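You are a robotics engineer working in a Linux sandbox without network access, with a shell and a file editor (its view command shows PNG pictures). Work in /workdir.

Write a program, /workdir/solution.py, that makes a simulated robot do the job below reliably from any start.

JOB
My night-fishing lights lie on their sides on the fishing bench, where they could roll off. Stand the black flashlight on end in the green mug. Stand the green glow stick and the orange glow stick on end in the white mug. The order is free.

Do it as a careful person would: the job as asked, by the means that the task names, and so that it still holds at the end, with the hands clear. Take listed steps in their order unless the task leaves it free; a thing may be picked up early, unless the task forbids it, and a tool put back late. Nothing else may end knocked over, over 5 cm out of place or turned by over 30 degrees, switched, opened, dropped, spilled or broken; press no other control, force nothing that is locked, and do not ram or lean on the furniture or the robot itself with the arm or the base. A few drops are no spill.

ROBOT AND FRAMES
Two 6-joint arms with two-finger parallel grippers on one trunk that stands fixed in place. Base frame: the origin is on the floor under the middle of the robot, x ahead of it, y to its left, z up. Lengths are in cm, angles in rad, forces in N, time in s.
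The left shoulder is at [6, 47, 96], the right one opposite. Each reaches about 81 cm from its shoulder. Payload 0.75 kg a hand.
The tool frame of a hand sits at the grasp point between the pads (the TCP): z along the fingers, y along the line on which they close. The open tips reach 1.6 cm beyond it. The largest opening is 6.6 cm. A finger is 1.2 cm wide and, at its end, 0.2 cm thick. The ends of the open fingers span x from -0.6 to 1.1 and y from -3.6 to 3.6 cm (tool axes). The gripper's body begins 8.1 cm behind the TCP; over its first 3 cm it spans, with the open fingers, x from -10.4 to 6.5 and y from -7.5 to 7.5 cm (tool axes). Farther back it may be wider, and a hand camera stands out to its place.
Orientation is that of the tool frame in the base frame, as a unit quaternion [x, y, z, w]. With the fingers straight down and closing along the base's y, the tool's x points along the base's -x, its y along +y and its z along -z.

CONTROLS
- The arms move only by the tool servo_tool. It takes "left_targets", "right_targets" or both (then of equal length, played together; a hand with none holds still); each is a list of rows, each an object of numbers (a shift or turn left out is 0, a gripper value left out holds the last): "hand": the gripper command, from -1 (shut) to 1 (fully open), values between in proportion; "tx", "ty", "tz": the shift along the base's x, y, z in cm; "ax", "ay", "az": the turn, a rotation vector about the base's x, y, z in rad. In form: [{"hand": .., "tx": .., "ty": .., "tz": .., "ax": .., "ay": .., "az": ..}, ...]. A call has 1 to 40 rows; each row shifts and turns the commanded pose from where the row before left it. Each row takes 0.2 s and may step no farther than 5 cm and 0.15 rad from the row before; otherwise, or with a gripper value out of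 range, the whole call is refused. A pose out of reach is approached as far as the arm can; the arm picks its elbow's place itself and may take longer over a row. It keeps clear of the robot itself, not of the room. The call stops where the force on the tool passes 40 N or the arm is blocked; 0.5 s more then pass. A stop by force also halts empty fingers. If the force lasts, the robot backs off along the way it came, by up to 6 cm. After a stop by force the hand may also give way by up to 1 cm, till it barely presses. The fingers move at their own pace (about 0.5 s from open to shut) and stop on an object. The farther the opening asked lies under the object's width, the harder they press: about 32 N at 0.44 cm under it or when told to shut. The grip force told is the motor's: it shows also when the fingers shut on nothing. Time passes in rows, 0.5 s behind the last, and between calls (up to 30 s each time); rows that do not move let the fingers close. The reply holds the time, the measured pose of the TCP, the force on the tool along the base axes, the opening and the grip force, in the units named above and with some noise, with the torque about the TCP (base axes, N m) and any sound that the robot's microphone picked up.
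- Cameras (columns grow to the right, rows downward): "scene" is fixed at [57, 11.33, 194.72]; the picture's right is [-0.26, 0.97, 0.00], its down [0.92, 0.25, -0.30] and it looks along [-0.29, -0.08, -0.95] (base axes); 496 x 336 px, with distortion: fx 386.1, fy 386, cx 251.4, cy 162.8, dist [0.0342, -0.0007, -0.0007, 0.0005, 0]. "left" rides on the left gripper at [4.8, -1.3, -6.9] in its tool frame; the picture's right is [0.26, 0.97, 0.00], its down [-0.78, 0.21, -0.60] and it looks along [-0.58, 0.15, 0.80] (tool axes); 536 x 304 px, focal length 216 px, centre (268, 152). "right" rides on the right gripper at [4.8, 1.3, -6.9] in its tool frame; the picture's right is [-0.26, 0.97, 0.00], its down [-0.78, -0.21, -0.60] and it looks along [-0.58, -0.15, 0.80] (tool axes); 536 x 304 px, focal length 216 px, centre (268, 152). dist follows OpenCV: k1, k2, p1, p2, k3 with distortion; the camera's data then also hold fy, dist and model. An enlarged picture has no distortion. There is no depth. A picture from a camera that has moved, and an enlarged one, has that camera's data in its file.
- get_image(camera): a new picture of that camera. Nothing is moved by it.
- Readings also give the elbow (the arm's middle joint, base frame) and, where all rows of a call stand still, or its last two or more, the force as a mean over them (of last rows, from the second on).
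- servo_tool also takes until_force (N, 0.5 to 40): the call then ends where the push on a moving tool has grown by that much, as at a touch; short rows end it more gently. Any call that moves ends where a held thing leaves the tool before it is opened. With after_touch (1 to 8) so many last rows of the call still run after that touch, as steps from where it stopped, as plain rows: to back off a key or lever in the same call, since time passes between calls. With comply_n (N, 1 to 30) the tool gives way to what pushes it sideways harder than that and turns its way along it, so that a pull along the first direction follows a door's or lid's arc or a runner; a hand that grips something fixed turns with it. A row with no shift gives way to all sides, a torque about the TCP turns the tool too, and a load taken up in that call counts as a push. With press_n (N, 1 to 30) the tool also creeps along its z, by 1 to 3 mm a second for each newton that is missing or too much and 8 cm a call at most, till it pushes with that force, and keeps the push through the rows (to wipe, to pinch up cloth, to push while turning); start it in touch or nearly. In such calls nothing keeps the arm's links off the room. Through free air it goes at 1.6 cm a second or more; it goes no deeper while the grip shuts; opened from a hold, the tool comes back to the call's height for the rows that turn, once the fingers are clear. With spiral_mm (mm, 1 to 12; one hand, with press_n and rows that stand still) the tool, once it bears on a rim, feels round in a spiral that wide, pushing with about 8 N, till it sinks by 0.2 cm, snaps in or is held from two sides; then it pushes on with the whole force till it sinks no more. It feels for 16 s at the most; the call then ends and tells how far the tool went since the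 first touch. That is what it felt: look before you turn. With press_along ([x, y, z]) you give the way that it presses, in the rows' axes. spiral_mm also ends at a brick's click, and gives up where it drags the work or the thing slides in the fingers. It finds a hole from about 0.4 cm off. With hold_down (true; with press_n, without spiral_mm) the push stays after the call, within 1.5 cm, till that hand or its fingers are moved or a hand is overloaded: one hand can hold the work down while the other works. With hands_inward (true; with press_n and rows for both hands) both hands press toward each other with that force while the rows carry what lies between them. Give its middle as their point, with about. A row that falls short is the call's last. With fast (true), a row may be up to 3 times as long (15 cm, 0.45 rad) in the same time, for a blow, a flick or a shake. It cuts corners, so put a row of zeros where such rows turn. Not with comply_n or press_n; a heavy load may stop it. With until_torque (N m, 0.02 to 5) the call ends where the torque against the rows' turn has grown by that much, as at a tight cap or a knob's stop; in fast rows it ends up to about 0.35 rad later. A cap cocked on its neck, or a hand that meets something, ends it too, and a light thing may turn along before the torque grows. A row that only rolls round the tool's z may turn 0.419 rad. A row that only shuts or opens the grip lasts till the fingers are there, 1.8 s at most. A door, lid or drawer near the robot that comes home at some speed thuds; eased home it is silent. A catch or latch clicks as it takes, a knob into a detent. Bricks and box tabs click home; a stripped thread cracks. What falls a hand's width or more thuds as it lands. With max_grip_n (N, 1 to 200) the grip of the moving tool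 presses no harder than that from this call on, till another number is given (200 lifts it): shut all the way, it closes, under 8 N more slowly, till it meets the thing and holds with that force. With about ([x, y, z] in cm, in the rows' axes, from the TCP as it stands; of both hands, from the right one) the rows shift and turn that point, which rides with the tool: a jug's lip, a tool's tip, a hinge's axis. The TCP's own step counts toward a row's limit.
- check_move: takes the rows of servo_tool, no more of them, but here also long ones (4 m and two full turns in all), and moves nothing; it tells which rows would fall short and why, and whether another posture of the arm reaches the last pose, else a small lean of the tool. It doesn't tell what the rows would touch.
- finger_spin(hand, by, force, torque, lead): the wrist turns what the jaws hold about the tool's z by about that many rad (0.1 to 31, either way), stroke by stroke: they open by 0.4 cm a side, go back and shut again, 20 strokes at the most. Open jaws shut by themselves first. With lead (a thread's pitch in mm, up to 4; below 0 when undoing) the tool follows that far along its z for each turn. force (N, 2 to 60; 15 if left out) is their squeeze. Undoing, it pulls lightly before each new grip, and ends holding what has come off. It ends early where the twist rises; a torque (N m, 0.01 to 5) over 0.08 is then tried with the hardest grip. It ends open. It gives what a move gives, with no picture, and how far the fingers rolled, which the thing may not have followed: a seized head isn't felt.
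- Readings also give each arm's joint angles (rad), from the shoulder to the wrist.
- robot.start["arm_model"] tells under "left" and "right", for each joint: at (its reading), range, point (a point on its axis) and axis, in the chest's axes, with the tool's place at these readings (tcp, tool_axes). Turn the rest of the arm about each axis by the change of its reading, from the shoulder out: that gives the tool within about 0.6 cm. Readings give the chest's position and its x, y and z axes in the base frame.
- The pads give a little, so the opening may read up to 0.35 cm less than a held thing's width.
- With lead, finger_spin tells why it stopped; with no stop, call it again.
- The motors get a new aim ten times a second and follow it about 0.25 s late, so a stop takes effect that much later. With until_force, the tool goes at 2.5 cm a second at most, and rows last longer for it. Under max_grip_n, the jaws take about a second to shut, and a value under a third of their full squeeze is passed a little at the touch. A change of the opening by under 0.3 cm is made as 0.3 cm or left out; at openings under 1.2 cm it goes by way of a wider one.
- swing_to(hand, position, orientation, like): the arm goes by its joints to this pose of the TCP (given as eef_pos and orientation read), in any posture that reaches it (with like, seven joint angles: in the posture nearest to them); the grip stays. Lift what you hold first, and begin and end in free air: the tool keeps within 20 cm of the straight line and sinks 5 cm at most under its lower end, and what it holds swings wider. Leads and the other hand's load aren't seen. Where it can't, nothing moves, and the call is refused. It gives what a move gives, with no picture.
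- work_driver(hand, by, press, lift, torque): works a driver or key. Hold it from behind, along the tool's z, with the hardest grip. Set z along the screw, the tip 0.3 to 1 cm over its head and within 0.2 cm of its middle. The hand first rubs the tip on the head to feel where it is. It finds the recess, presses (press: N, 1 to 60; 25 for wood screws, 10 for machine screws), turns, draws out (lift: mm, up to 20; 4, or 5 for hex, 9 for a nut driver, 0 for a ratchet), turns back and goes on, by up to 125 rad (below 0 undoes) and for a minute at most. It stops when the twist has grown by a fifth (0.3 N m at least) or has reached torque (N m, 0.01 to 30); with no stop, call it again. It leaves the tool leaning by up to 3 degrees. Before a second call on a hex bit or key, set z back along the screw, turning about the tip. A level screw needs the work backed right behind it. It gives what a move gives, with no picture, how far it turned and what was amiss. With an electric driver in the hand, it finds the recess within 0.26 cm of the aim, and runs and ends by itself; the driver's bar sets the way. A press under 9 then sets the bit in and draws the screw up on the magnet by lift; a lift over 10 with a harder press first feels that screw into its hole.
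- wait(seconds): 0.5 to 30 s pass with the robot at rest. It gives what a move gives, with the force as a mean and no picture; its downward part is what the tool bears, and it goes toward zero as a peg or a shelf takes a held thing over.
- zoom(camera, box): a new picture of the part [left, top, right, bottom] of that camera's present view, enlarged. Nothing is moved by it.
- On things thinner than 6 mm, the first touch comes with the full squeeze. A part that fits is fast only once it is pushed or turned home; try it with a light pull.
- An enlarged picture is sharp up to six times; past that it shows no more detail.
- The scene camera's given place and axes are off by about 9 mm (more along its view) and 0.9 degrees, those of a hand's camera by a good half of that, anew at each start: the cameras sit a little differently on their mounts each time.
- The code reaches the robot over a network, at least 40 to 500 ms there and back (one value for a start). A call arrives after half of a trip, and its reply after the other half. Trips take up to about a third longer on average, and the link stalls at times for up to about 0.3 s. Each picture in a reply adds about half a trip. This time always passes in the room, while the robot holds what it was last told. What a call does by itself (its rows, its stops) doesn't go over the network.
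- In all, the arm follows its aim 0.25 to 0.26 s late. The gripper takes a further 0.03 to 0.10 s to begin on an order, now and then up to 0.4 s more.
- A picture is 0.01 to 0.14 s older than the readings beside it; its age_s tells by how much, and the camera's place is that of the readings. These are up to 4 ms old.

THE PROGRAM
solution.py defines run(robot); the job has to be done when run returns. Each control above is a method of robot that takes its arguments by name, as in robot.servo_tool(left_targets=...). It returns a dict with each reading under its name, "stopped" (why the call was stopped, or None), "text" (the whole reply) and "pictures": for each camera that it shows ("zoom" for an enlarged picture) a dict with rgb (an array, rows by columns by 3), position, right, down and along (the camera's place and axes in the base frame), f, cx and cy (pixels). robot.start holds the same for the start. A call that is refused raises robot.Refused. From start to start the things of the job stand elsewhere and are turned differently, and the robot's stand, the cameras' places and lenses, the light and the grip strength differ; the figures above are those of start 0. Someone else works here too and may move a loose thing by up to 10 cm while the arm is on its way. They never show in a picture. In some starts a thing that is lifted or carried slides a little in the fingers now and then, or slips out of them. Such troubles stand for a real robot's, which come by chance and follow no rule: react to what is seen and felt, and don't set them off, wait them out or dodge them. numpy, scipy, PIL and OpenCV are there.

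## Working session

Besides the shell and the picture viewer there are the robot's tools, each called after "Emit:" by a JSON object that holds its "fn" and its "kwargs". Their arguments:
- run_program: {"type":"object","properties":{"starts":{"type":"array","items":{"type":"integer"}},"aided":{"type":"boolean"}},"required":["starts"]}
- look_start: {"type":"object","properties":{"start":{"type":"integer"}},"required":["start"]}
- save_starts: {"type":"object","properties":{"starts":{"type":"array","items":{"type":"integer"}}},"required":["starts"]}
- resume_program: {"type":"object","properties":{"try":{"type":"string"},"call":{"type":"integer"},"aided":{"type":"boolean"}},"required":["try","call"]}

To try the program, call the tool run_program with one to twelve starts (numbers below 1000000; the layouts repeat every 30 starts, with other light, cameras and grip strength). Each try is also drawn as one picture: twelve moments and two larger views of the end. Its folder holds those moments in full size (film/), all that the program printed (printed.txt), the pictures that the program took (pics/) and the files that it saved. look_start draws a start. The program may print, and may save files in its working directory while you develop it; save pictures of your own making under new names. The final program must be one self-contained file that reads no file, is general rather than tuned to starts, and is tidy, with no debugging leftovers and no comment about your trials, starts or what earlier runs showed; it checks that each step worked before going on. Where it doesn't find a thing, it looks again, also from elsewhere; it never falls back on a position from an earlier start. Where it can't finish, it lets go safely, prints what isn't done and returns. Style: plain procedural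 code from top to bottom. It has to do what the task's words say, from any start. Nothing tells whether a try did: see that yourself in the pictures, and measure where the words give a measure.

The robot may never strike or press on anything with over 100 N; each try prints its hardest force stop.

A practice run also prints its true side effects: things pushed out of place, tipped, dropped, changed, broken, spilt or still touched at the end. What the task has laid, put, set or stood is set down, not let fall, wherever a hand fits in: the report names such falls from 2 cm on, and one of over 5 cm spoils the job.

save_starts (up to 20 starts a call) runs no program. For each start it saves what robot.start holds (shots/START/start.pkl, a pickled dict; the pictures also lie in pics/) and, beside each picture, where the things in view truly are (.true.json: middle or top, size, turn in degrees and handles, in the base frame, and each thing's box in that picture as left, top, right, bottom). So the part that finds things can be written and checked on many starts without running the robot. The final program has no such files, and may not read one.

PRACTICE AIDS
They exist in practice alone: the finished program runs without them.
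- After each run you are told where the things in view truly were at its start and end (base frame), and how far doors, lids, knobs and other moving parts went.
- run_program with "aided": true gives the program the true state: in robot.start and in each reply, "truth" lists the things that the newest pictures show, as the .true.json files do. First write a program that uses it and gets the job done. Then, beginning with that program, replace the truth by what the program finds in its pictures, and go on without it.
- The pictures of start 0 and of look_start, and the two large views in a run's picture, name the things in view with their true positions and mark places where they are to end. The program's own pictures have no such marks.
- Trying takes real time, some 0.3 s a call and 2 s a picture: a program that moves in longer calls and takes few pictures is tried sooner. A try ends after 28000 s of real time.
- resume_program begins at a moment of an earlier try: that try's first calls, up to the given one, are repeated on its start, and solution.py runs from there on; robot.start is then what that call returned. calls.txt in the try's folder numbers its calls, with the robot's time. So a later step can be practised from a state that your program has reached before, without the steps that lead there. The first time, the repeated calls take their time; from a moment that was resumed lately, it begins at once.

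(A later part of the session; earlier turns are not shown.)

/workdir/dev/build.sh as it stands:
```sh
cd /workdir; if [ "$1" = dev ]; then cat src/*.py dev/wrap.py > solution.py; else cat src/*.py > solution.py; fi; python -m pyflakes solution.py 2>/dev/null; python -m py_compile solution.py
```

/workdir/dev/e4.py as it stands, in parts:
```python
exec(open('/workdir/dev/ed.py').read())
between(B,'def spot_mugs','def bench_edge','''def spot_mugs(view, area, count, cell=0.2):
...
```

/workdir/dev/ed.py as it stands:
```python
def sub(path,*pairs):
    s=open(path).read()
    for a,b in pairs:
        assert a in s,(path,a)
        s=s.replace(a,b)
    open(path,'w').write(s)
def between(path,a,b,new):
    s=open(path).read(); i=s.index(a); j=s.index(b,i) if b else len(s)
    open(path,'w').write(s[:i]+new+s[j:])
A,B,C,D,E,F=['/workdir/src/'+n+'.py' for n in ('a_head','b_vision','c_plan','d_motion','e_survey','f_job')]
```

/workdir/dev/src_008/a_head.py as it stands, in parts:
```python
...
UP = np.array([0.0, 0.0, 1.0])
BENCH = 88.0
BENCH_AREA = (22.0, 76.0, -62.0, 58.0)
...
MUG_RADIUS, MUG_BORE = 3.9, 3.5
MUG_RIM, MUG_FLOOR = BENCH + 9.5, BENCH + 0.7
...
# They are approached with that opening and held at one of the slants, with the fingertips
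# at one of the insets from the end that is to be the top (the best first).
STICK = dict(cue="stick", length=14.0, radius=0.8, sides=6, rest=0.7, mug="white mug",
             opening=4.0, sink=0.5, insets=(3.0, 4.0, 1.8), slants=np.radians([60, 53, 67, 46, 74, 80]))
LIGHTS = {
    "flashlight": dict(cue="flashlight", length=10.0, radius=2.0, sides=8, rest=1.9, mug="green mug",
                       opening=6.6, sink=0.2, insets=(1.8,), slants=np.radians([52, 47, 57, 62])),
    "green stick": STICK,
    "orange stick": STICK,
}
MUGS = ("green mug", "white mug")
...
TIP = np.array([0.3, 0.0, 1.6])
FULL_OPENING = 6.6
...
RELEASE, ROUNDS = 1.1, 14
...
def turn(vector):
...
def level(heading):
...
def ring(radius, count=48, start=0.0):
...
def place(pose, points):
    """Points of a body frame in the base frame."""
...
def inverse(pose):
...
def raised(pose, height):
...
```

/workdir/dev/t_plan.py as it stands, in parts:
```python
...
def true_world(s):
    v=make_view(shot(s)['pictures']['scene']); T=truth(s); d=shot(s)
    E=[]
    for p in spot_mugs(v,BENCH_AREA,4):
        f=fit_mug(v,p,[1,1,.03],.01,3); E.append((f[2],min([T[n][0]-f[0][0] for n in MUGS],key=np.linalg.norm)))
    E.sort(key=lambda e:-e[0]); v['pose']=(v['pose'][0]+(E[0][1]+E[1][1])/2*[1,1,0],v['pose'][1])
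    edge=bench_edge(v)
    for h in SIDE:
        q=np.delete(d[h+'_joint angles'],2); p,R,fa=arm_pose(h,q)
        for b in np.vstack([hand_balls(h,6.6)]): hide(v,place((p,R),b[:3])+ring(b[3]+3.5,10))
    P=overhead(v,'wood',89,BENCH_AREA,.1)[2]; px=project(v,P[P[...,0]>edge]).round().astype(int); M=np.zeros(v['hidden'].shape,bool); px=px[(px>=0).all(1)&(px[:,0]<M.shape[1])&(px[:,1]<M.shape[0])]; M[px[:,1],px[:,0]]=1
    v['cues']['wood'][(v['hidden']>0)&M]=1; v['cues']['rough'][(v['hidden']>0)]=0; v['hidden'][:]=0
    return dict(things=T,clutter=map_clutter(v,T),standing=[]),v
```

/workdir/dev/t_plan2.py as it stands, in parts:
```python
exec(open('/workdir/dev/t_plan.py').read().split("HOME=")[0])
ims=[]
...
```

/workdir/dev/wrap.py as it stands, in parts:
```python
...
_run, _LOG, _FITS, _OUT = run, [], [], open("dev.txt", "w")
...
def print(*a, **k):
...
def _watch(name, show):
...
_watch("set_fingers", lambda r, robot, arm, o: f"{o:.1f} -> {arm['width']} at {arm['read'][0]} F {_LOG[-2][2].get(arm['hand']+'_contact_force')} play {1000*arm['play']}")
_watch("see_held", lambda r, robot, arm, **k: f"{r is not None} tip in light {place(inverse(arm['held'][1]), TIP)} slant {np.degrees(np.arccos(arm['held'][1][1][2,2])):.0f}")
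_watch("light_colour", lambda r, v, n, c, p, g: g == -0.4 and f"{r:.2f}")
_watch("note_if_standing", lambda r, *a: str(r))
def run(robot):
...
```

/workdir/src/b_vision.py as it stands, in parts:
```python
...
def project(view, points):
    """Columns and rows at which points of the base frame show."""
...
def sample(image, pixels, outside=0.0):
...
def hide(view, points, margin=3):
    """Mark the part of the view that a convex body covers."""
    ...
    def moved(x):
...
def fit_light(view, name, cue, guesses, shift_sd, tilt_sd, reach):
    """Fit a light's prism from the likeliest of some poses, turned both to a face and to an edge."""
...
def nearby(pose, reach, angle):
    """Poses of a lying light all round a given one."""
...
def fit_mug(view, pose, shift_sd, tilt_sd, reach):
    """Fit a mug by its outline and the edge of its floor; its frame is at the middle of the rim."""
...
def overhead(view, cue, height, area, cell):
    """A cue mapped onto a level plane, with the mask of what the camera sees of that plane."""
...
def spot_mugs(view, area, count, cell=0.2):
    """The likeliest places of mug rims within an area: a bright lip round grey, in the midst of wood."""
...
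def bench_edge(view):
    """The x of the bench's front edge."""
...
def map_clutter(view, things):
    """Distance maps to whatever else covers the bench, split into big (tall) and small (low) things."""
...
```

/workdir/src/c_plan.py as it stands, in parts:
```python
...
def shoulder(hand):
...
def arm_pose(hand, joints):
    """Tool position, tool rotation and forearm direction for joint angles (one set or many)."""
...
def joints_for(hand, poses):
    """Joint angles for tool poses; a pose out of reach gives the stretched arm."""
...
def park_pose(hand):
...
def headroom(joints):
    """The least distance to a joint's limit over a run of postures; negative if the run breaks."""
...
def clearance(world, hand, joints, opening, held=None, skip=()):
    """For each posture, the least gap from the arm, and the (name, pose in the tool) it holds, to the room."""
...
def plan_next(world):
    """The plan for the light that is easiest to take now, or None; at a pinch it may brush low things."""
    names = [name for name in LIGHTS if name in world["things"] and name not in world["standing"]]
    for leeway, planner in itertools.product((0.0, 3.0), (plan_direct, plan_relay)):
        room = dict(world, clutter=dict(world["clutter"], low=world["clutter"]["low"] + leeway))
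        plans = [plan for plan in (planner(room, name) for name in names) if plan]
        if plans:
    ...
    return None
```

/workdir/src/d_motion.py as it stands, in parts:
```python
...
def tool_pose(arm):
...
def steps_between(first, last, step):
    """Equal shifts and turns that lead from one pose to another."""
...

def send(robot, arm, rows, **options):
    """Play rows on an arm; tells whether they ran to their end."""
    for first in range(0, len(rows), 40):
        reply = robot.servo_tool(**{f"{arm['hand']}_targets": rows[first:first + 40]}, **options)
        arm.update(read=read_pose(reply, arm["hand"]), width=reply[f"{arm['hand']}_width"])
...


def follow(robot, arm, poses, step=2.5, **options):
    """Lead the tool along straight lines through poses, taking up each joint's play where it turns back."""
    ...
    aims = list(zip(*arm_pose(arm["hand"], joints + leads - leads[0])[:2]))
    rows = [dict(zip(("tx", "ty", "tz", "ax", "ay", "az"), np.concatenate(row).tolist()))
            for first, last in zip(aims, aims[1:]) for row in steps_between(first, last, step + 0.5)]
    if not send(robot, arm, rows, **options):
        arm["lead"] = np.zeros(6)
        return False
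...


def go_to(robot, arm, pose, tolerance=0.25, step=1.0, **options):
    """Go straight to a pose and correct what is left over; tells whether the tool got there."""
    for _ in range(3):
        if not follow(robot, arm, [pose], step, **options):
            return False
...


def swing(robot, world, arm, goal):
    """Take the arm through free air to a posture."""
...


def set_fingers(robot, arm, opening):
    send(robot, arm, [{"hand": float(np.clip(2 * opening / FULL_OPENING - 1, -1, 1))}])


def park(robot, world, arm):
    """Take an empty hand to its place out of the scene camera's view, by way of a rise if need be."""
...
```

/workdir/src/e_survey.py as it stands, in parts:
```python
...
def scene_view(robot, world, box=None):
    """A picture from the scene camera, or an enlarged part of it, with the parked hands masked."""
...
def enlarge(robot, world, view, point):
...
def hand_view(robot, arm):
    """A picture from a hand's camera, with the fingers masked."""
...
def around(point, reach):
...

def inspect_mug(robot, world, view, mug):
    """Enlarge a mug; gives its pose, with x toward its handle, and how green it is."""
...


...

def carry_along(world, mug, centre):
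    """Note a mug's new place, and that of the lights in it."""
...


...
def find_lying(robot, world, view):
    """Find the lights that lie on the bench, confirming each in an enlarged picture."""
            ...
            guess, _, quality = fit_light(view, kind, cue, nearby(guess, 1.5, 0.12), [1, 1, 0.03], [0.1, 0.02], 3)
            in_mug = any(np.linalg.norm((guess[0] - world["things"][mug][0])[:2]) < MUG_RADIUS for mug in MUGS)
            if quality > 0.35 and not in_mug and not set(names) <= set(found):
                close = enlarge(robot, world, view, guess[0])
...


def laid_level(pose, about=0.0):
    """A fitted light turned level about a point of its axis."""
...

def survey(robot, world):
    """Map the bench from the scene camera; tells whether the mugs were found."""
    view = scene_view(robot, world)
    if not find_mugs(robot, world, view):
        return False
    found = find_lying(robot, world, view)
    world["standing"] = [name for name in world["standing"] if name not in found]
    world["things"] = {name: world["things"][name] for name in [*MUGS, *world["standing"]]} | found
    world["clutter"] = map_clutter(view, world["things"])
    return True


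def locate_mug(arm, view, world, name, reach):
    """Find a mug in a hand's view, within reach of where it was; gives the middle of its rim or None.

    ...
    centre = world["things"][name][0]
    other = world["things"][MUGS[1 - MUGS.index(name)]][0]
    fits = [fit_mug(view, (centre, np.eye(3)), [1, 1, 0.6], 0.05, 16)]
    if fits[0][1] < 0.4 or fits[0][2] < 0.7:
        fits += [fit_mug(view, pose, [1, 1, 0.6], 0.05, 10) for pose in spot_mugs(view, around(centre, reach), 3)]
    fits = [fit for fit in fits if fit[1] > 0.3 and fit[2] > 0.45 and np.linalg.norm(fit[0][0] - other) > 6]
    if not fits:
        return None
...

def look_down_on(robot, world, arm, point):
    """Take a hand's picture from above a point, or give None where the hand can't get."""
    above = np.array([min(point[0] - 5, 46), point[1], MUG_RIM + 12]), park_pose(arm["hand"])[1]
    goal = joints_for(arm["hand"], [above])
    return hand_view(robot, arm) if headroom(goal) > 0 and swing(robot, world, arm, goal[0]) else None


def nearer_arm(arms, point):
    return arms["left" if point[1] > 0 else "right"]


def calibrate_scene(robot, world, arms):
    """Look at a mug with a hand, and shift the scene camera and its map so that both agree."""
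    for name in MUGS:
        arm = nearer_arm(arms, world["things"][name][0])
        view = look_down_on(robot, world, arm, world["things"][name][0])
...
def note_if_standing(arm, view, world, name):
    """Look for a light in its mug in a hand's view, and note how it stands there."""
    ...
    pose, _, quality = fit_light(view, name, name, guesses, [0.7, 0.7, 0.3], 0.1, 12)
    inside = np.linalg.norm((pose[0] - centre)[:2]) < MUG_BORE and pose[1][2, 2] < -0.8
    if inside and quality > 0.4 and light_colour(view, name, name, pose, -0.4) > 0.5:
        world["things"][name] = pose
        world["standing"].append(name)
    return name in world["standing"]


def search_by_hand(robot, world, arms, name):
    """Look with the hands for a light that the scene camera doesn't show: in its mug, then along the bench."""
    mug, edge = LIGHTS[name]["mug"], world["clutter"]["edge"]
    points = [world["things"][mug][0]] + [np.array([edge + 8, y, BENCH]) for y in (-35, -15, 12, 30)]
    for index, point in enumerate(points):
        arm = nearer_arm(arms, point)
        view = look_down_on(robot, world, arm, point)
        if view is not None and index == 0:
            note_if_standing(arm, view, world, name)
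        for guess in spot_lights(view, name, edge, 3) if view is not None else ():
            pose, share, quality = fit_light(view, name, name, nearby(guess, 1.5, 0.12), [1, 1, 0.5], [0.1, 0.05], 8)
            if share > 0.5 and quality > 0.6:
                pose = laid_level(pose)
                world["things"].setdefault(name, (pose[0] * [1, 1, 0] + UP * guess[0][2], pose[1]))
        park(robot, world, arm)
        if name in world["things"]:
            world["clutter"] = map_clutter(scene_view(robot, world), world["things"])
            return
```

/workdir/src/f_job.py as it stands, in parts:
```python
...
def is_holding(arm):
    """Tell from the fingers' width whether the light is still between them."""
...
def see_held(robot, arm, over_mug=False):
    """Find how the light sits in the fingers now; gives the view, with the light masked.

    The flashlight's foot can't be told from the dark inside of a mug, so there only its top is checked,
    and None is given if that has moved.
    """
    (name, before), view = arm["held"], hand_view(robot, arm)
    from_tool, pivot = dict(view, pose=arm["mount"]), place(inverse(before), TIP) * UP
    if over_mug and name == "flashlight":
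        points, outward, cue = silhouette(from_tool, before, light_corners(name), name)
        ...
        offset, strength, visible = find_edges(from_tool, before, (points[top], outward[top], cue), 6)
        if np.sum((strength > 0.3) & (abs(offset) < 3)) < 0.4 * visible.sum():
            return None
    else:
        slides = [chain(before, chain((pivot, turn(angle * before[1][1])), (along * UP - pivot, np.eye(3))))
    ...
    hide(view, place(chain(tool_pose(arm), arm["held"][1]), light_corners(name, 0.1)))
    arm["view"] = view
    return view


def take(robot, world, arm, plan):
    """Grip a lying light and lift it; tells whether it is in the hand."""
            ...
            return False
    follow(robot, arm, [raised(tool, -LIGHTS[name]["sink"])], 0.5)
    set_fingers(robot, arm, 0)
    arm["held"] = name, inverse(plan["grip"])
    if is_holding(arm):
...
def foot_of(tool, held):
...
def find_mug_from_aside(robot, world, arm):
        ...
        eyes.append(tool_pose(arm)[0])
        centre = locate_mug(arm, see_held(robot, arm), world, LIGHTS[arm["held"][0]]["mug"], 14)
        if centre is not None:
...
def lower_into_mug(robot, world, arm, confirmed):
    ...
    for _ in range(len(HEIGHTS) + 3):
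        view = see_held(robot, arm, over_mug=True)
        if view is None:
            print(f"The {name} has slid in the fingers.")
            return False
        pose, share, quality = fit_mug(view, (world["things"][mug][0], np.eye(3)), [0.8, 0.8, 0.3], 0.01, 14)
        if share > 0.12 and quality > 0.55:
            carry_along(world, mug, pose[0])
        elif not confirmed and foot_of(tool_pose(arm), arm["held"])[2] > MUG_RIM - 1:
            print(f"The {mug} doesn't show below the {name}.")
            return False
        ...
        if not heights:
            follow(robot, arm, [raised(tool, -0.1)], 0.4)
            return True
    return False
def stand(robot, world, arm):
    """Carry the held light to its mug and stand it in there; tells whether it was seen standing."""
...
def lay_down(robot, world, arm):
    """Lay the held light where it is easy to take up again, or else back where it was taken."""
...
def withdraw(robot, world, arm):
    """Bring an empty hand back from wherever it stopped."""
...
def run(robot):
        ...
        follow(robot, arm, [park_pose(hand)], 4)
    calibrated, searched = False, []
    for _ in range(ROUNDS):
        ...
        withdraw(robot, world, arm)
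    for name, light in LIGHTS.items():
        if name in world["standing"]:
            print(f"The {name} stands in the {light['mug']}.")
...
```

```bash
cd /workdir && cp -r src dev/src_009mid && cat > /tmp/e1.py <<'EOF'
exec(open('/workdir/dev/ed.py').read())
between(E,'def inspect_mug(','def carry_along(','''def note_mug(world, view, centre, taken=()):
    """Tell which mug it is that has its rim there, find its handle and note it; gives its name."""
    green, _, points = overhead(view, "green", MUG_RIM - 2, around(centre, 8), 0.2)
    name = "green mug" if green[np.linalg.norm((points - centre)[..., :2], axis=2) < 8].mean() > 0.015 else "white mug"
    view = dict(view, hidden=view["hidden"].copy())
    hide(view, centre + np.vstack([ring(MUG_RADIUS), ring(MUG_RADIUS) - UP * (MUG_RIM - BENCH)]))
    headings = np.arange(72) * np.pi / 36
    pixels = project(view, centre - 1.5 * UP + np.arange(4.5, 7.4, 0.2)[:, None, None] * level(headings))
    seen = sample(view["hidden"], pixels, 1.0) == 0
    cover = (sample(view["cues"]["cool"], pixels) * seen).sum(0) / (seen.sum(0) + 1)
    score = sum(weight * np.roll(cover, by) for by, weight in ((-5, -1), (-1, 0.5), (0, 1), (1, 0.5), (5, -1)))
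    if name not in taken:
        if name in world["things"]:
            carry_along(world, name, centre)
        world["things"][name] = centre, turn(headings[np.argmax(score)] * UP)
    return name


def known_mugs(world):
    return [name for name in MUGS if name in world["things"]]


def find_mugs(robot, world, view):
    """Find the mugs in the scene camera's view, confirming each in an enlarged picture."""
    fits, noted = [], []
    for guess, score in spot_mugs(view, (bench_edge(view), *BENCH_AREA[1:]), 5):
        pose, share, _ = fit_mug(view, guess, [1, 1, 0.03], 0.01, 3)
        expected = any(np.linalg.norm(pose[0] - world["things"][name][0]) < 4 for name in known_mugs(world))
        fits.append((score + share + 0.3 * expected, pose))
    for score, pose in sorted(fits, key=lambda fit: -fit[0])[:2]:
        if score > 0.92:
            close = enlarge(robot, world, view, pose[0] - 3 * UP)
            noted.append(note_mug(world, close, fit_mug(close, pose, [1, 1, 0.03], 0.01, 6)[0][0], noted))


''')
sub(E,('''< MUG_RADIUS for mug in MUGS)''','''< MUG_RADIUS
                         for mug in known_mugs(world))'''))
between(E,'def survey(','def locate_mug(','''def survey(robot, world):
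    """Map the bench from the scene camera; the mugs and what stands in them are kept where they don't show."""
    view = scene_view(robot, world)
    find_mugs(robot, world, view)
    found = find_lying(robot, world, view)
    world["standing"] = [name for name in world["standing"] if name not in found]
    world["things"] = {name: world["things"][name] for name in known_mugs(world) + world["standing"]} | found
    world["clutter"] = map_clutter(view, world["things"])


''')
sub(E,('''    other = world["things"][MUGS[1 - MUGS.index(name)]][0]
''','''    others = [world["things"][other][0] for other in known_mugs(world) if other != name]
'''),
('for pose in spot_mugs(view, around(centre, reach), 3)]','for pose, _ in spot_mugs(view, around(centre, reach), 3)]'),
('''    fits = [fit for fit in fits if fit[1] > 0.3 and fit[2] > 0.45 and np.linalg.norm(fit[0][0] - other) > 6]
''','''    fits = [(pose, share, quality) for pose, share, quality in fits
            if share > 0.24 and share * quality > 0.14 and all(np.linalg.norm(pose[0] - other) > 6 for other in others)]
'''),
('''    for name in MUGS:
        arm = nearer_arm(arms, world["things"][name][0])''','''    for name in known_mugs(world):
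        arm = nearer_arm(arms, world["things"][name][0])'''))
between(E,'def look_down_on(','def nearer_arm(','''def look_down_on(robot, world, arm, point):
    """Take a hand's picture from above a point, or give None where the hand can't get."""
    hand = arm["hand"]
    x, y, _ = point - shoulder(hand)
    for tilt, heading, distance in itertools.product((0.0, 0.25, 0.5), (0.0, np.arctan2(y, x)), (12, 17)):
        rotation = turn(heading * UP) @ turn([0, -tilt, 0]) @ park_pose(hand)[1]
        goal = joints_for(hand, [(np.r_[point[:2], MUG_RIM] - rotation @ [-5, 0, distance], rotation)])
        if headroom(goal) > 0.05 and clearance(world, hand, goal, FULL_OPENING)[0] > 2.5:
            if swing(robot, world, arm, goal[0]):
                return hand_view(robot, arm)
    return None


''')
between(E,'    inside = np.linalg.norm((pose[0] - centre)[:2]) < MUG_BORE and pose[1][2, 2] < -0.8',None,'''    inside = np.linalg.norm((pose[0] - centre)[:2]) < MUG_BORE and pose[1][2, 2] < -0.8
    top = project(view, place(pose, np.outer(np.linspace(-0.5, -0.17, 12) * light["length"], UP)))
    seen = sample(view["hidden"], top, 1.0) == 0
    if inside and quality > 0.3 and np.sum(sample(view["cues"][name], top) * seen) > 0.5 * max(seen.sum(), 5):
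        world["things"][name] = pose
        world["standing"].append(name)
    return name in world["standing"]


def note_missing(view, world):
    """Look on the bench in a hand's view for the things whose place isn't known, and note them."""
    edge = world["clutter"]["edge"]
    if len(known_mugs(world)) < len(MUGS):
        for guess, _ in spot_mugs(view, (edge, *BENCH_AREA[1:]), 3):
            pose, share, quality = fit_mug(view, guess, [1, 1, 0.3], 0.03, 10)
            if share > 0.4 and quality > 0.5:
                note_mug(world, view, np.r_[pose[0][:2], MUG_RIM], known_mugs(world))
    for name in LIGHTS:
        for guess in spot_lights(view, name, edge, 3) if name not in world["things"] else ():
            pose, share, quality = fit_light(view, name, name, nearby(guess, 1.5, 0.12), [1, 1, 0.5], [0.1, 0.05], 8)
            if share > 0.5 and quality > 0.6:
                position, rotation = laid_level(pose)
                world["things"].setdefault(name, (np.r_[position[:2], guess[0][2]], rotation))


def search_by_hand(robot, world, arms):
    """Look with the hands for what the scene camera doesn't show: along the bench, then in the mugs."""
    for y in (-35, -15, 12, 30):
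        if len(world["things"]) < len(MUGS) + len(LIGHTS):
            point = np.array([world["clutter"]["edge"] + 10, y, BENCH])
            arm = nearer_arm(arms, point)
            view = look_down_on(robot, world, arm, point)
            if view is not None:
                note_missing(view, world)
            park(robot, world, arm)
            world["clutter"] = map_clutter(scene_view(robot, world), world["things"])
    for name, light in LIGHTS.items():
        if name not in world["things"] and light["mug"] in world["things"]:
            point = world["things"][light["mug"]][0]
            arm = nearer_arm(arms, point)
            view = look_down_on(robot, world, arm, point)
            if view is not None:
                note_if_standing(arm, view, world, name)
            park(robot, world, arm)
''')
sub(C,('''    names = [name for name in LIGHTS if name in world["things"] and name not in world["standing"]]
''','''    names = [name for name, light in LIGHTS.items()
             if name in world["things"] and light["mug"] in world["things"] and name not in world["standing"]]
'''))
# motion
sub(D,('''def send(robot, arm, rows, **options):''','''def rows_through(poses, step):
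    """The rows that shift and turn the commanded pose through a run of poses."""
    return [dict(zip(("tx", "ty", "tz", "ax", "ay", "az"), np.concatenate(row).tolist()))
            for first, last in zip(poses, poses[1:]) for row in steps_between(first, last, step)]


def send(robot, arm, rows):'''),
('rows[first:first + 40]}, **options)','rows[first:first + 40]})'),
('def follow(robot, arm, poses, step=2.5, **options):','def follow(robot, arm, poses, step=2.5):'),
('''    rows = [dict(zip(("tx", "ty", "tz", "ax", "ay", "az"), np.concatenate(row).tolist()))
            for first, last in zip(aims, aims[1:]) for row in steps_between(first, last, step + 0.5)]
    if not send(robot, arm, rows, **options):
''','''    if not send(robot, arm, rows_through(aims, step + 0.5)):
'''),
('def go_to(robot, arm, pose, tolerance=0.25, step=1.0, **options):','def go_to(robot, arm, pose, tolerance=0.25):'),
('follow(robot, arm, [pose], step, **options)','follow(robot, arm, [pose], 1.0)'),
('''def swing(robot, world, arm, goal):''','''def touch_down(robot, arm, pose, sink):
    """Lower the tool to a pose and on, by sink at most, till it trails its command; then ease off."""
    aim, free = pose[0][2], follow(robot, arm, [pose], 0.5)
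    while free and aim > pose[0][2] - sink + 0.1 and arm["read"][0][2] - aim < 0.35:
        aim, free = aim - 0.25, follow(robot, arm, [raised(tool_pose(arm), -0.25)])
    if free:
        commanded = arm_pose(arm["hand"], joints_for(arm["hand"], [arm["read"]])[0] + arm["lead"])
        send(robot, arm, rows_through([raised(commanded, min(0.0, aim - arm["read"][0][2])), arm["read"]], 0.5))
        arm["lead"] = np.zeros(6)


def swing(robot, world, arm, goal):'''),
('''    send(robot, arm, [{"hand": float(''','''    return send(robot, arm, [{"hand": float('''))
# job
sub(F,('''    follow(robot, arm, [raised(tool, -LIGHTS[name]["sink"])], 0.5)
    set_fingers(robot, arm, 0)
''','''    touch_down(robot, arm, tool, 0.25)
    if not set_fingers(robot, arm, 0):
        follow(robot, arm, [raised(tool_pose(arm), 0.2)])
        set_fingers(robot, arm, 0)
'''),
('''        view = see_held(robot, arm, over_mug=True)
        if view is None:
            print(f"The {name} has slid in the fingers.")
            return False
        pose, share, quality = fit_mug(view, (world["things"][mug][0], np.eye(3)), [0.8, 0.8, 0.3], 0.01, 14)
        if share > 0.12 and quality > 0.55:
            carry_along(world, mug, pose[0])
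        elif not confirmed and foot_of(tool_pose(arm), arm["held"])[2] > MUG_RIM - 1:
''','''        outside = foot_of(tool_pose(arm), arm["held"])[2] > MUG_RIM - 1
        view, unmoved = see_held(robot, arm, over_mug=True)
        if outside and not unmoved:
            print(f"The {name} has slid in the fingers.")
            return False
        pose, share, quality = fit_mug(view, (world["things"][mug][0], np.eye(3)), [0.8, 0.8, 0.3], 0.01, 14)
        if share > 0.1 and quality > 0.45:
            carry_along(world, mug, pose[0])
        elif outside and not confirmed:
'''),
('''            follow(robot, arm, [raised(tool, -0.1)], 0.4)
            return True''','''            touch_down(robot, arm, tool, LIGHTS[name]["sink"])
            return True'''),
('''        follow(robot, arm, [raised(tool, -0.1)], 0.4)
        let_go''','''        touch_down(robot, arm, tool, 0.75)
        let_go'''),
('''    """Find how the light sits in the fingers now; gives the view, with the light masked.

    The flashlight's foot can't be told from the dark inside of a mug, so there only its top is checked,
    and None is given if that has moved.
    """''','''    """Find how the light sits in the fingers now; gives the view, with the light masked, and whether that is known.

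    The flashlight's foot can't be told from the dark inside of a mug, so there only its top is checked.
    """'''),
('''        if np.sum((strength > 0.3) & (abs(offset) < 3)) < 0.4 * visible.sum():
            return None
''','''        known = np.sum((strength > 0.3) & (abs(offset) < 3)) >= 0.4 * visible.sum()
'''),
('''    from_tool, pivot = dict(view, pose=arm["mount"]), place(inverse(before), TIP) * UP
''','''    from_tool, pivot, known = dict(view, pose=arm["mount"]), place(inverse(before), TIP) * UP, True
'''),
('''    arm["view"] = view
    return view
''','''    arm["view"] = view
    return view, known
'''),
('view, unmoved = see_held','view, known = see_held'),('if outside and not unmoved','if outside and not known'),
('locate_mug(arm, see_held(robot, arm), world','locate_mug(arm, see_held(robot, arm)[0], world'))
between(F,'    calibrated, searched = False, []','    for name, light in LIGHTS.items():\n        if name in world["standing"]','''    calibrated, idle = False, 0
    survey(robot, world)
    for _ in range(ROUNDS):
        calibrated = calibrated or calibrate_scene(robot, world, arms)
        search_by_hand(robot, world, arms)
        plan = plan_next(world)
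        if plan is not None:
            arm = arms[plan["hand"]]
            if take(robot, world, arm, plan) and plan["direct"]:
                stand(robot, world, arm)
            if is_holding(arm):
                lay_down(robot, world, arm)
            withdraw(robot, world, arm)
        survey(robot, world)
        idle = 0 if plan else idle + 1
        if len(world["standing"]) == len(LIGHTS) or idle == 3:
            break
''')
sub(A,('opening=4.0, sink=0.5,','opening=4.0, sink=1.5,'),('opening=6.6, sink=0.2,','opening=6.6, sink=0.5,'),
('''# at one of the insets from the end that is to be the top (the best first).''','''# at one of the insets from the end that is to be the top (the best first).
# In its mug, a light feels for the floor down to sink below where that is expected.'''))
sub('/workdir/dev/wrap.py',('f"{r is not None} tip','f"{r[1]} tip'),('''_watch("light_colour", lambda r, v, n, c, p, g: g == -0.4 and f"{r:.2f}")
''','''_watch("touch_down", lambda r, robot, arm, pose, sink: f"z-nominal {[round(l[2][arm['hand']+'_eef_pos'][2]-float(pose[0][2]),2) for l in _LOG[-8:] if l[0]=='servo_tool']} Fz {[l[2][arm['hand']+'_contact_force'][2] for l in _LOG[-4:] if l[0]=='servo_tool']}")
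'''))
sub('/workdir/dev/t_plan.py',('for p in spot_mugs','for p,_ in spot_mugs'))
EOF
python /tmp/e1.py && sh dev/build.sh dev; awk 'length>120' src/*.py | wc -l
```

```text
10
```

Emit:
{"fn": "run_program", "kwargs": {"starts": [27,4,6,7,9,11], "aided": true}}

```text
start 27: the program ran to its end; ended at 228 s after 150 calls; force stops 0; side effects: none; picture: runs/010_start27/film.png
truly, at the start (base frame, cm): flashlight middle [38.2, -16.9, 90.0], turned -109.0 degrees; mug middle [49.2, -23.0, 92.7], turned 180.0 degrees; glow stick middle [49.1, -10.6, 88.7], turned -41.0 degrees; mug middle [43.2, 2.8, 92.7], turned -145.0 degrees; glow stick middle [41.3, 16.5, 88.7], turned 170.0 degrees; aerator switch middle [49.4, 37.5, 98.5], turned to -0.0 degrees (shut 0.0, open 50.0); morel mushroom middle [47.3, -41.8, 89.3], turned 164.0 degrees; ice maker start button middle [62.1, -21.0, 94.0], slid to -0.0 (shut 0.0, open 0.4); morel mushroom middle [47.2, -46.9, 89.3], turned 172.0 degrees; morel mushroom middle [58.2, -37.1, 89.3], turned -176.0 degrees; ice maker lid middle [72.7, -14.8, 109.4], turned to -0.0 degrees (shut 0.0, open 100.0)
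truly, at the end (base frame, cm): flashlight middle [50.6, -23.4, 93.7], turned -157.0 degrees; mug middle [49.2, -23.0, 92.7], turned 180.0 degrees; glow stick middle [43.4, 4.6, 95.7], turned 114.0 degrees; mug middle [43.2, 2.7, 92.7], turned -145.0 degrees; glow stick middle [45.9, 3.7, 95.0], turned 24.0 degrees; aerator switch middle [49.4, 37.5, 98.5], turned to -0.0 degrees (shut 0.0, open 50.0); morel mushroom middle [47.2, -46.9, 89.3], turned 172.0 degrees; morel mushroom middle [47.3, -41.8, 89.3], turned 164.0 degrees; minnow pail middle [63.1, 37.0, 96.0], turned -90.0 degrees; morel mushroom middle [58.2, -46.9, 89.3], turned 172.0 degrees; morel mushroom middle [58.3, -42.2, 89.3], turned -163.0 degrees; morel mushroom middle [58.2, -37.1, 89.3], turned -176.0 degrees; dehydrator door middle [57.0, -75.4, 103.2], turned to 0.0 degrees (shut 0.0, open 120.0)
truly, parts that move: aerator switch turns from 0 (shut) to 50 (open) degrees: -0 at the start, -0 to -0 on the way, -0 at the end; ice maker start button slides from 0 (shut) to 4 (open) mm: -0 at the start, -0 to -0 on the way, -0 at the end; ice maker lid turns from 0 (shut) to 100 (open) degrees: -0 at the start, -0 to -0 on the way, -0 at the end; dehydrator door turns from 0 (shut) to 120 (open) degrees: 0 at the start, 0 to 0 on the way, 0 at the end; camp cabinet top drawer slides from 0 (shut) to 392 (open) mm: 0 at the start, 0 to 0 on the way, 0 at the end; camp cabinet third drawer slides from 0 (shut) to 392 (open) mm: 0 at the start, 0 to 0 on the way, 0 at the end
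The flashlight stands in the green mug.
The green stick stands in the white mug.
The orange stick stands in the white mug.

start 4: the program ran to its end; ended at 876 s after 442 calls; force stops 0; side effects: glow stick on the floor; morel mushroom was pushed out of place; picture: runs/010_start4/film.png
truly, at the start (base frame, cm): flashlight middle [38.6, -34.7, 90.0], turned -73.0 degrees; mug middle [50.7, -30.9, 92.7], turned -48.0 degrees; glow stick middle [46.8, -15.1, 88.7], turned -50.0 degrees; mug middle [45.1, 2.6, 92.7], turned -154.0 degrees; glow stick middle [50.2, 17.0, 88.7], turned 155.0 degrees; aerator switch middle [49.4, 32.5, 98.5], turned to -0.0 degrees (shut 0.0, open 50.0); morel mushroom middle [47.3, -46.8, 89.3], turned 164.0 degrees; ice maker start button middle [62.1, -26.0, 94.0], slid to -0.0 (shut 0.0, open 0.4); morel mushroom middle [47.2, -51.9, 89.3], turned 172.0 degrees; minnow pail middle [63.1, 32.0, 96.0], turned -90.0 degrees; morel mushroom middle [58.2, -42.1, 89.3], turned -176.0 degrees; morel mushroom middle [58.3, -47.2, 89.3], turned -163.0 degrees; ice maker lid middle [72.7, -19.8, 109.4], turned to -0.0 degrees (shut 0.0, open 100.0); morel mushroom middle [58.2, -51.9, 89.3], turned 172.0 degrees
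truly, at the end (base frame, cm): flashlight middle [49.7, -29.6, 93.7], turned -29.0 degrees; mug middle [50.7, -30.9, 92.7], turned -48.0 degrees; glow stick middle [27.2, -5.5, 0.7], turned 56.0 degrees; mug middle [45.2, 2.4, 92.7], turned -150.0 degrees; glow stick middle [47.0, 2.3, 95.0], turned -76.0 degrees; aerator switch middle [49.4, 32.5, 98.5], turned to -0.0 degrees (shut 0.0, open 50.0); morel mushroom middle [42.9, -47.8, 89.3], turned -83.0 degrees; morel mushroom middle [46.1, -53.8, 89.3], turned 175.0 degrees; morel mushroom middle [58.3, -47.2, 89.3], turned -163.0 degrees; minnow pail middle [63.1, 32.0, 96.0], turned -90.0 degrees; morel mushroom middle [58.2, -42.1, 89.3], turned -176.0 degrees; morel mushroom middle [58.2, -51.9, 89.3], turned 172.0 degrees
truly, parts that move: aerator switch turns from 0 (shut) to 50 (open) degrees: -0 at the start, -0 to -0 on the way, -0 at the end; ice maker start button slides from 0 (shut) to 4 (open) mm: -0 at the start, -0 to -0 on the way, -0 at the end; ice maker lid turns from 0 (shut) to 100 (open) degrees: -0 at the start, -0 to -0 on the way, -0 at the end; dehydrator door turns from 0 (shut) to 120 (open) degrees: 0 at the start, 0 to 0 on the way, 0 at the end; scale hook slides from 0 (shut) to 35 (open) mm: -0 at the start, -0 to -0 on the way, -0 at the end; dehydrator lower tray slides from 0 (shut) to 220 (open) mm: 0 at the start, 0 to 0 on the way, 0 at the end
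The flashlight is not where it was.
   STOPPED 79 stopped in row 10 (right hand): the held thing left the tool; the commanded pose is now the measured one
The flashlight is not in the fingers.
The white mug doesn't show below the green stick.
The flashlight is not where it was.
The flashlight is not where it was.
The flashlight is not where it was.
The flashlight is not where it was.
The flashlight is not where it was.
Not done: the flashlight does not stand in the green mug.
Not done: the green stick does not stand in the white mug.
The orange stick stands in the white mug.

start 6: the program ran to its end; ended at 277 s after 183 calls; force stops 0; side effects: none; picture: runs/010_start6/film.png
truly, at the start (base frame, cm): flashlight middle [37.7, -30.4, 90.0], turned -70.0 degrees; mug middle [49.9, -22.7, 92.7], turned 77.0 degrees; glow stick middle [38.7, -14.6, 88.7], turned 58.0 degrees; mug middle [45.7, 7.0, 92.7], turned -82.0 degrees; glow stick middle [47.3, 23.2, 88.7], turned 106.0 degrees; aerator switch middle [49.4, 37.5, 98.5], turned to -0.0 degrees (shut 0.0, open 50.0); minnow pail middle [63.1, 37.0, 96.0], turned -90.0 degrees; morel mushroom middle [47.3, -41.8, 89.3], turned 164.0 degrees; ice maker start button middle [62.1, -21.0, 94.0], slid to -0.0 (shut 0.0, open 0.4); morel mushroom middle [47.2, -46.9, 89.3], turned 172.0 degrees; morel mushroom middle [58.3, -37.1, 89.3], turned -176.0 degrees; ice maker lid middle [72.7, -14.8, 109.4], turned to -0.0 degrees (shut 0.0, open 100.0)
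truly, at the end (base frame, cm): flashlight middle [37.7, -30.4, 90.0], turned -70.0 degrees; mug middle [49.9, -22.7, 92.7], turned 77.0 degrees; glow stick middle [46.7, 8.7, 95.7], turned 109.0 degrees; mug middle [45.7, 7.0, 92.7], turned -82.0 degrees; glow stick middle [43.2, 8.3, 95.7], turned 73.0 degrees; aerator switch middle [52.6, 38.1, 98.5], turned to -0.0 degrees (shut 0.0, open 50.0); morel mushroom middle [47.2, -46.9, 89.3], turned 172.0 degrees; morel mushroom middle [47.3, -41.8, 89.3], turned 164.0 degrees; morel mushroom middle [58.3, -46.9, 89.3], turned 172.0 degrees; morel mushroom middle [58.3, -42.2, 89.3], turned -163.0 degrees; minnow pail middle [66.2, 36.7, 96.0], turned -94.0 degrees; morel mushroom middle [58.3, -37.1, 89.3], turned -176.0 degrees; dehydrator door middle [57.0, -75.4, 103.2], turned to 0.0 degrees (shut 0.0, open 120.0)
truly, parts that move: aerator switch turns from 0 (shut) to 50 (open) degrees: -0 at the start, -0 to -0 on the way, -0 at the end; ice maker start button slides from 0 (shut) to 4 (open) mm: -0 at the start, -0 to -0 on the way, -0 at the end; ice maker lid turns from 0 (shut) to 100 (open) degrees: -0 at the start, -0 to -0 on the way, -0 at the end; dehydrator door turns from 0 (shut) to 120 (open) degrees: 0 at the start, 0 to 0 on the way, 0 at the end; camp cabinet third drawer slides from 0 (shut) to 392 (open) mm: 0 at the start, 0 to 0 on the way, 0 at the end; scale hook slides from 0 (shut) to 35 (open) mm: -0 at the start, -0 to -0 on the way, -0 at the end
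The green stick is not where it was.
   STOPPED 122 stopped in row 8 (left hand): the held thing left the tool; the commanded pose is now the measured one
The orange stick is not in the fingers.
Not done: the flashlight does not stand in the green mug.
The green stick stands in the white mug.
The orange stick stands in the white mug.

start 7: the program ran to its end; ended at 235 s after 146 calls; force stops 0; side effects: none; picture: runs/010_start7/film.png
truly, at the start (base frame, cm): flashlight middle [38.0, -25.8, 90.0], turned -81.0 degrees; mug middle [50.0, -25.7, 92.7], turned -122.0 degrees; glow stick middle [40.4, -11.8, 88.7], turned 93.0 degrees; mug middle [48.6, 7.0, 92.7], turned 15.0 degrees; glow stick middle [44.7, 21.9, 88.7], turned -163.0 degrees; aerator switch middle [49.4, 37.5, 98.5], turned to -0.0 degrees (shut 0.0, open 50.0); minnow pail middle [63.1, 37.0, 96.0], turned -90.0 degrees; ice maker start button middle [62.1, -21.0, 94.0], slid to -0.0 (shut 0.0, open 0.4); morel mushroom middle [47.3, -41.8, 89.3], turned 164.0 degrees; morel mushroom middle [47.2, -46.9, 89.3], turned 172.0 degrees; morel mushroom middle [58.2, -37.1, 89.3], turned -176.0 degrees; ice maker lid middle [72.7, -14.8, 109.4], turned to -0.0 degrees (shut 0.0, open 100.0)
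truly, at the end (base frame, cm): flashlight middle [50.9, -24.2, 93.7], turned -108.0 degrees; mug middle [49.6, -25.2, 92.7], turned -129.0 degrees; glow stick middle [45.3, 6.8, 95.7], turned -42.0 degrees; mug middle [48.6, 7.0, 92.7], turned 15.0 degrees; glow stick middle [48.7, 7.1, 95.7], turned 31.0 degrees; aerator switch middle [49.4, 37.5, 98.5], turned to -0.0 degrees (shut 0.0, open 50.0); morel mushroom middle [47.2, -46.9, 89.3], turned 172.0 degrees; morel mushroom middle [47.3, -41.8, 89.3], turned 164.0 degrees; minnow pail middle [63.1, 37.0, 96.0], turned -90.0 degrees; morel mushroom middle [58.2, -46.9, 89.3], turned 172.0 degrees; morel mushroom middle [58.3, -42.2, 89.3], turned -163.0 degrees; morel mushroom middle [58.2, -37.1, 89.3], turned -176.0 degrees; dehydrator door middle [57.0, -75.4, 103.2], turned to 0.0 degrees (shut 0.0, open 120.0)
truly, parts that move: aerator switch turns from 0 (shut) to 50 (open) degrees: -0 at the start, -0 to -0 on the way, -0 at the end; ice maker start button slides from 0 (shut) to 4 (open) mm: -0 at the start, -0 to -0 on the way, -0 at the end; ice maker lid turns from 0 (shut) to 100 (open) degrees: -0 at the start, -0 to -0 on the way, -0 at the end; dehydrator door turns from 0 (shut) to 120 (open) degrees: 0 at the start, 0 to 0 on the way, 0 at the end; scale hook slides from 0 (shut) to 35 (open) mm: -0 at the start, -0 to -0 on the way, -0 at the end
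Not done: the flashlight does not stand in the green mug.
The green stick stands in the white mug.
The orange stick stands in the white mug.

start 9: the program ran to its end; ended at 537 s after 251 calls; force stops 0; side effects: none; picture: runs/010_start9/film.png
truly, at the start (base frame, cm): flashlight middle [37.7, -14.9, 90.0], turned 178.0 degrees; mug middle [44.1, -2.8, 92.7], turned -8.0 degrees; glow stick middle [44.5, 6.2, 88.7], turned -176.0 degrees; mug middle [44.5, 23.7, 92.7], turned 60.0 degrees; glow stick middle [34.2, 24.0, 88.7], turned -75.0 degrees; morel mushroom middle [42.3, -26.8, 89.3], turned 164.0 degrees; ice maker start button middle [57.1, -6.0, 94.0], slid to -0.0 (shut 0.0, open 0.4); morel mushroom middle [42.2, -31.9, 89.3], turned 172.0 degrees; morel mushroom middle [53.3, -22.1, 89.3], turned -176.0 degrees; aerator switch middle [44.4, 52.5, 98.5], turned to -0.0 degrees (shut 0.0, open 50.0); morel mushroom middle [53.3, -27.2, 89.3], turned -163.0 degrees; ice maker lid middle [67.7, 0.2, 109.4], turned to -0.0 degrees (shut 0.0, open 100.0); morel mushroom middle [53.3, -31.9, 89.3], turned 172.0 degrees
truly, at the end (base frame, cm): flashlight middle [41.9, -2.1, 93.7], turned 22.0 degrees; mug middle [44.1, -2.8, 92.7], turned -8.0 degrees; glow stick middle [42.1, 22.6, 95.7], turned -153.0 degrees; mug middle [44.5, 23.7, 92.7], turned 60.0 degrees; glow stick middle [45.0, 22.0, 95.7], turned -103.0 degrees; aerator switch middle [44.4, 52.5, 98.5], turned to -0.0 degrees (shut 0.0, open 50.0); dehydrator door middle [52.0, -60.4, 103.2], turned to 0.0 degrees (shut 0.0, open 120.0); minnow pail middle [58.1, 52.0, 96.0], turned -90.0 degrees; morel mushroom middle [42.2, -31.9, 89.3], turned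 172.0 degrees; morel mushroom middle [42.3, -26.8, 89.3], turned 164.0 degrees; food dehydrator middle [69.3, -60.0, 106.7], turned -90.0 degrees; dehydrator upper tray middle [70.4, -60.0, 104.3], slid to 0.0 (shut 0.0, open 22.0)
truly, parts that move: ice maker start button slides from 0 (shut) to 4 (open) mm: -0 at the start, -0 to -0 on the way, -0 at the end; aerator switch turns from 0 (shut) to 50 (open) degrees: -0 at the start, -0 to -0 on the way, -0 at the end; ice maker lid turns from 0 (shut) to 100 (open) degrees: -0 at the start, -0 to -0 on the way, -0 at the end; dehydrator door turns from 0 (shut) to 120 (open) degrees: 0 at the start, 0 to 0 on the way, 0 at the end; dehydrator upper tray slides from 0 (shut) to 220 (open) mm: 0 at the start, 0 to 0 on the way, 0 at the end; dehydrator dial turns from 0 (shut) to 160 (open) degrees: 0 at the start, 0 to 0 on the way, 0 at the end; camp cabinet third drawer slides from 0 (shut) to 392 (open) mm: 0 at the start, 0 to 0 on the way, 0 at the end
The flashlight has slid in the fingers.
The flashlight has slid in the fingers.
The flashlight has slid in the fingers.
The flashlight has slid in the fingers.
The flashlight stands in the green mug.
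The green stick stands in the white mug.
The orange stick stands in the white mug.

start 11: the program ran to its end; ended at 206 s after 150 calls; force stops 0; side effects: none; picture: runs/010_start11/film.png
truly, at the start (base frame, cm): flashlight middle [43.4, -34.0, 90.0], turned -178.0 degrees; mug middle [49.2, -23.0, 92.7], turned 180.0 degrees; glow stick middle [50.4, -15.4, 88.7], turned -1.0 degrees; mug middle [41.5, 7.4, 92.7], turned -86.0 degrees; glow stick middle [50.0, 19.2, 88.7], turned 173.0 degrees; aerator switch middle [49.4, 37.5, 98.5], turned to -0.0 degrees (shut 0.0, open 50.0); minnow pail middle [63.1, 37.0, 96.0], turned -90.0 degrees; ice maker start button middle [62.1, -21.0, 94.0], slid to -0.0 (shut 0.0, open 0.4); morel mushroom middle [47.3, -41.8, 89.3], turned 164.0 degrees; morel mushroom middle [47.2, -46.9, 89.3], turned 172.0 degrees; morel mushroom middle [58.3, -37.1, 89.3], turned -176.0 degrees; ice maker lid middle [72.7, -14.8, 109.4], turned to -0.0 degrees (shut 0.0, open 100.0)
truly, at the end (base frame, cm): flashlight middle [51.3, -23.9, 93.7], turned -15.0 degrees; mug middle [49.2, -23.0, 92.7], turned 180.0 degrees; glow stick middle [42.6, 9.1, 95.7], turned 150.0 degrees; mug middle [41.5, 7.4, 92.7], turned -86.0 degrees; glow stick middle [40.4, 8.8, 95.7], turned 53.0 degrees; aerator switch middle [49.4, 37.5, 98.5], turned to -0.0 degrees (shut 0.0, open 50.0); morel mushroom middle [47.2, -46.9, 89.3], turned 172.0 degrees; morel mushroom middle [47.3, -41.8, 89.3], turned 164.0 degrees; minnow pail middle [63.1, 37.0, 96.0], turned -90.0 degrees; morel mushroom middle [58.3, -46.9, 89.3], turned 172.0 degrees; morel mushroom middle [58.3, -42.2, 89.3], turned -163.0 degrees; morel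 mushroom middle [58.3, -37.1, 89.3], turned -176.0 degrees; dehydrator door middle [57.0, -75.4, 103.2], turned to 0.0 degrees (shut 0.0, open 120.0)
truly, parts that move: aerator switch turns from 0 (shut) to 50 (open) degrees: -0 at the start, -0 to -0 on the way, -0 at the end; ice maker start button slides from 0 (shut) to 4 (open) mm: -0 at the start, -0 to -0 on the way, -0 at the end; ice maker lid turns from 0 (shut) to 100 (open) degrees: -0 at the start, -0 to -0 on the way, -0 at the end; dehydrator door turns from 0 (shut) to 120 (open) degrees: 0 at the start, 0 to 0 on the way, 0 at the end; camp cabinet third drawer slides from 0 (shut) to 392 (open) mm: 0 at the start, 0 to 0 on the way, 0 at the end; scale hook slides from 0 (shut) to 35 (open) mm: -0 at the start, -0 to -0 on the way, -0 at the end
The green mug doesn't show below the flashlight.
The green stick is not where it was.
The flashlight stands in the green mug.
The green stick stands in the white mug.
The orange stick stands in the white mug.
```

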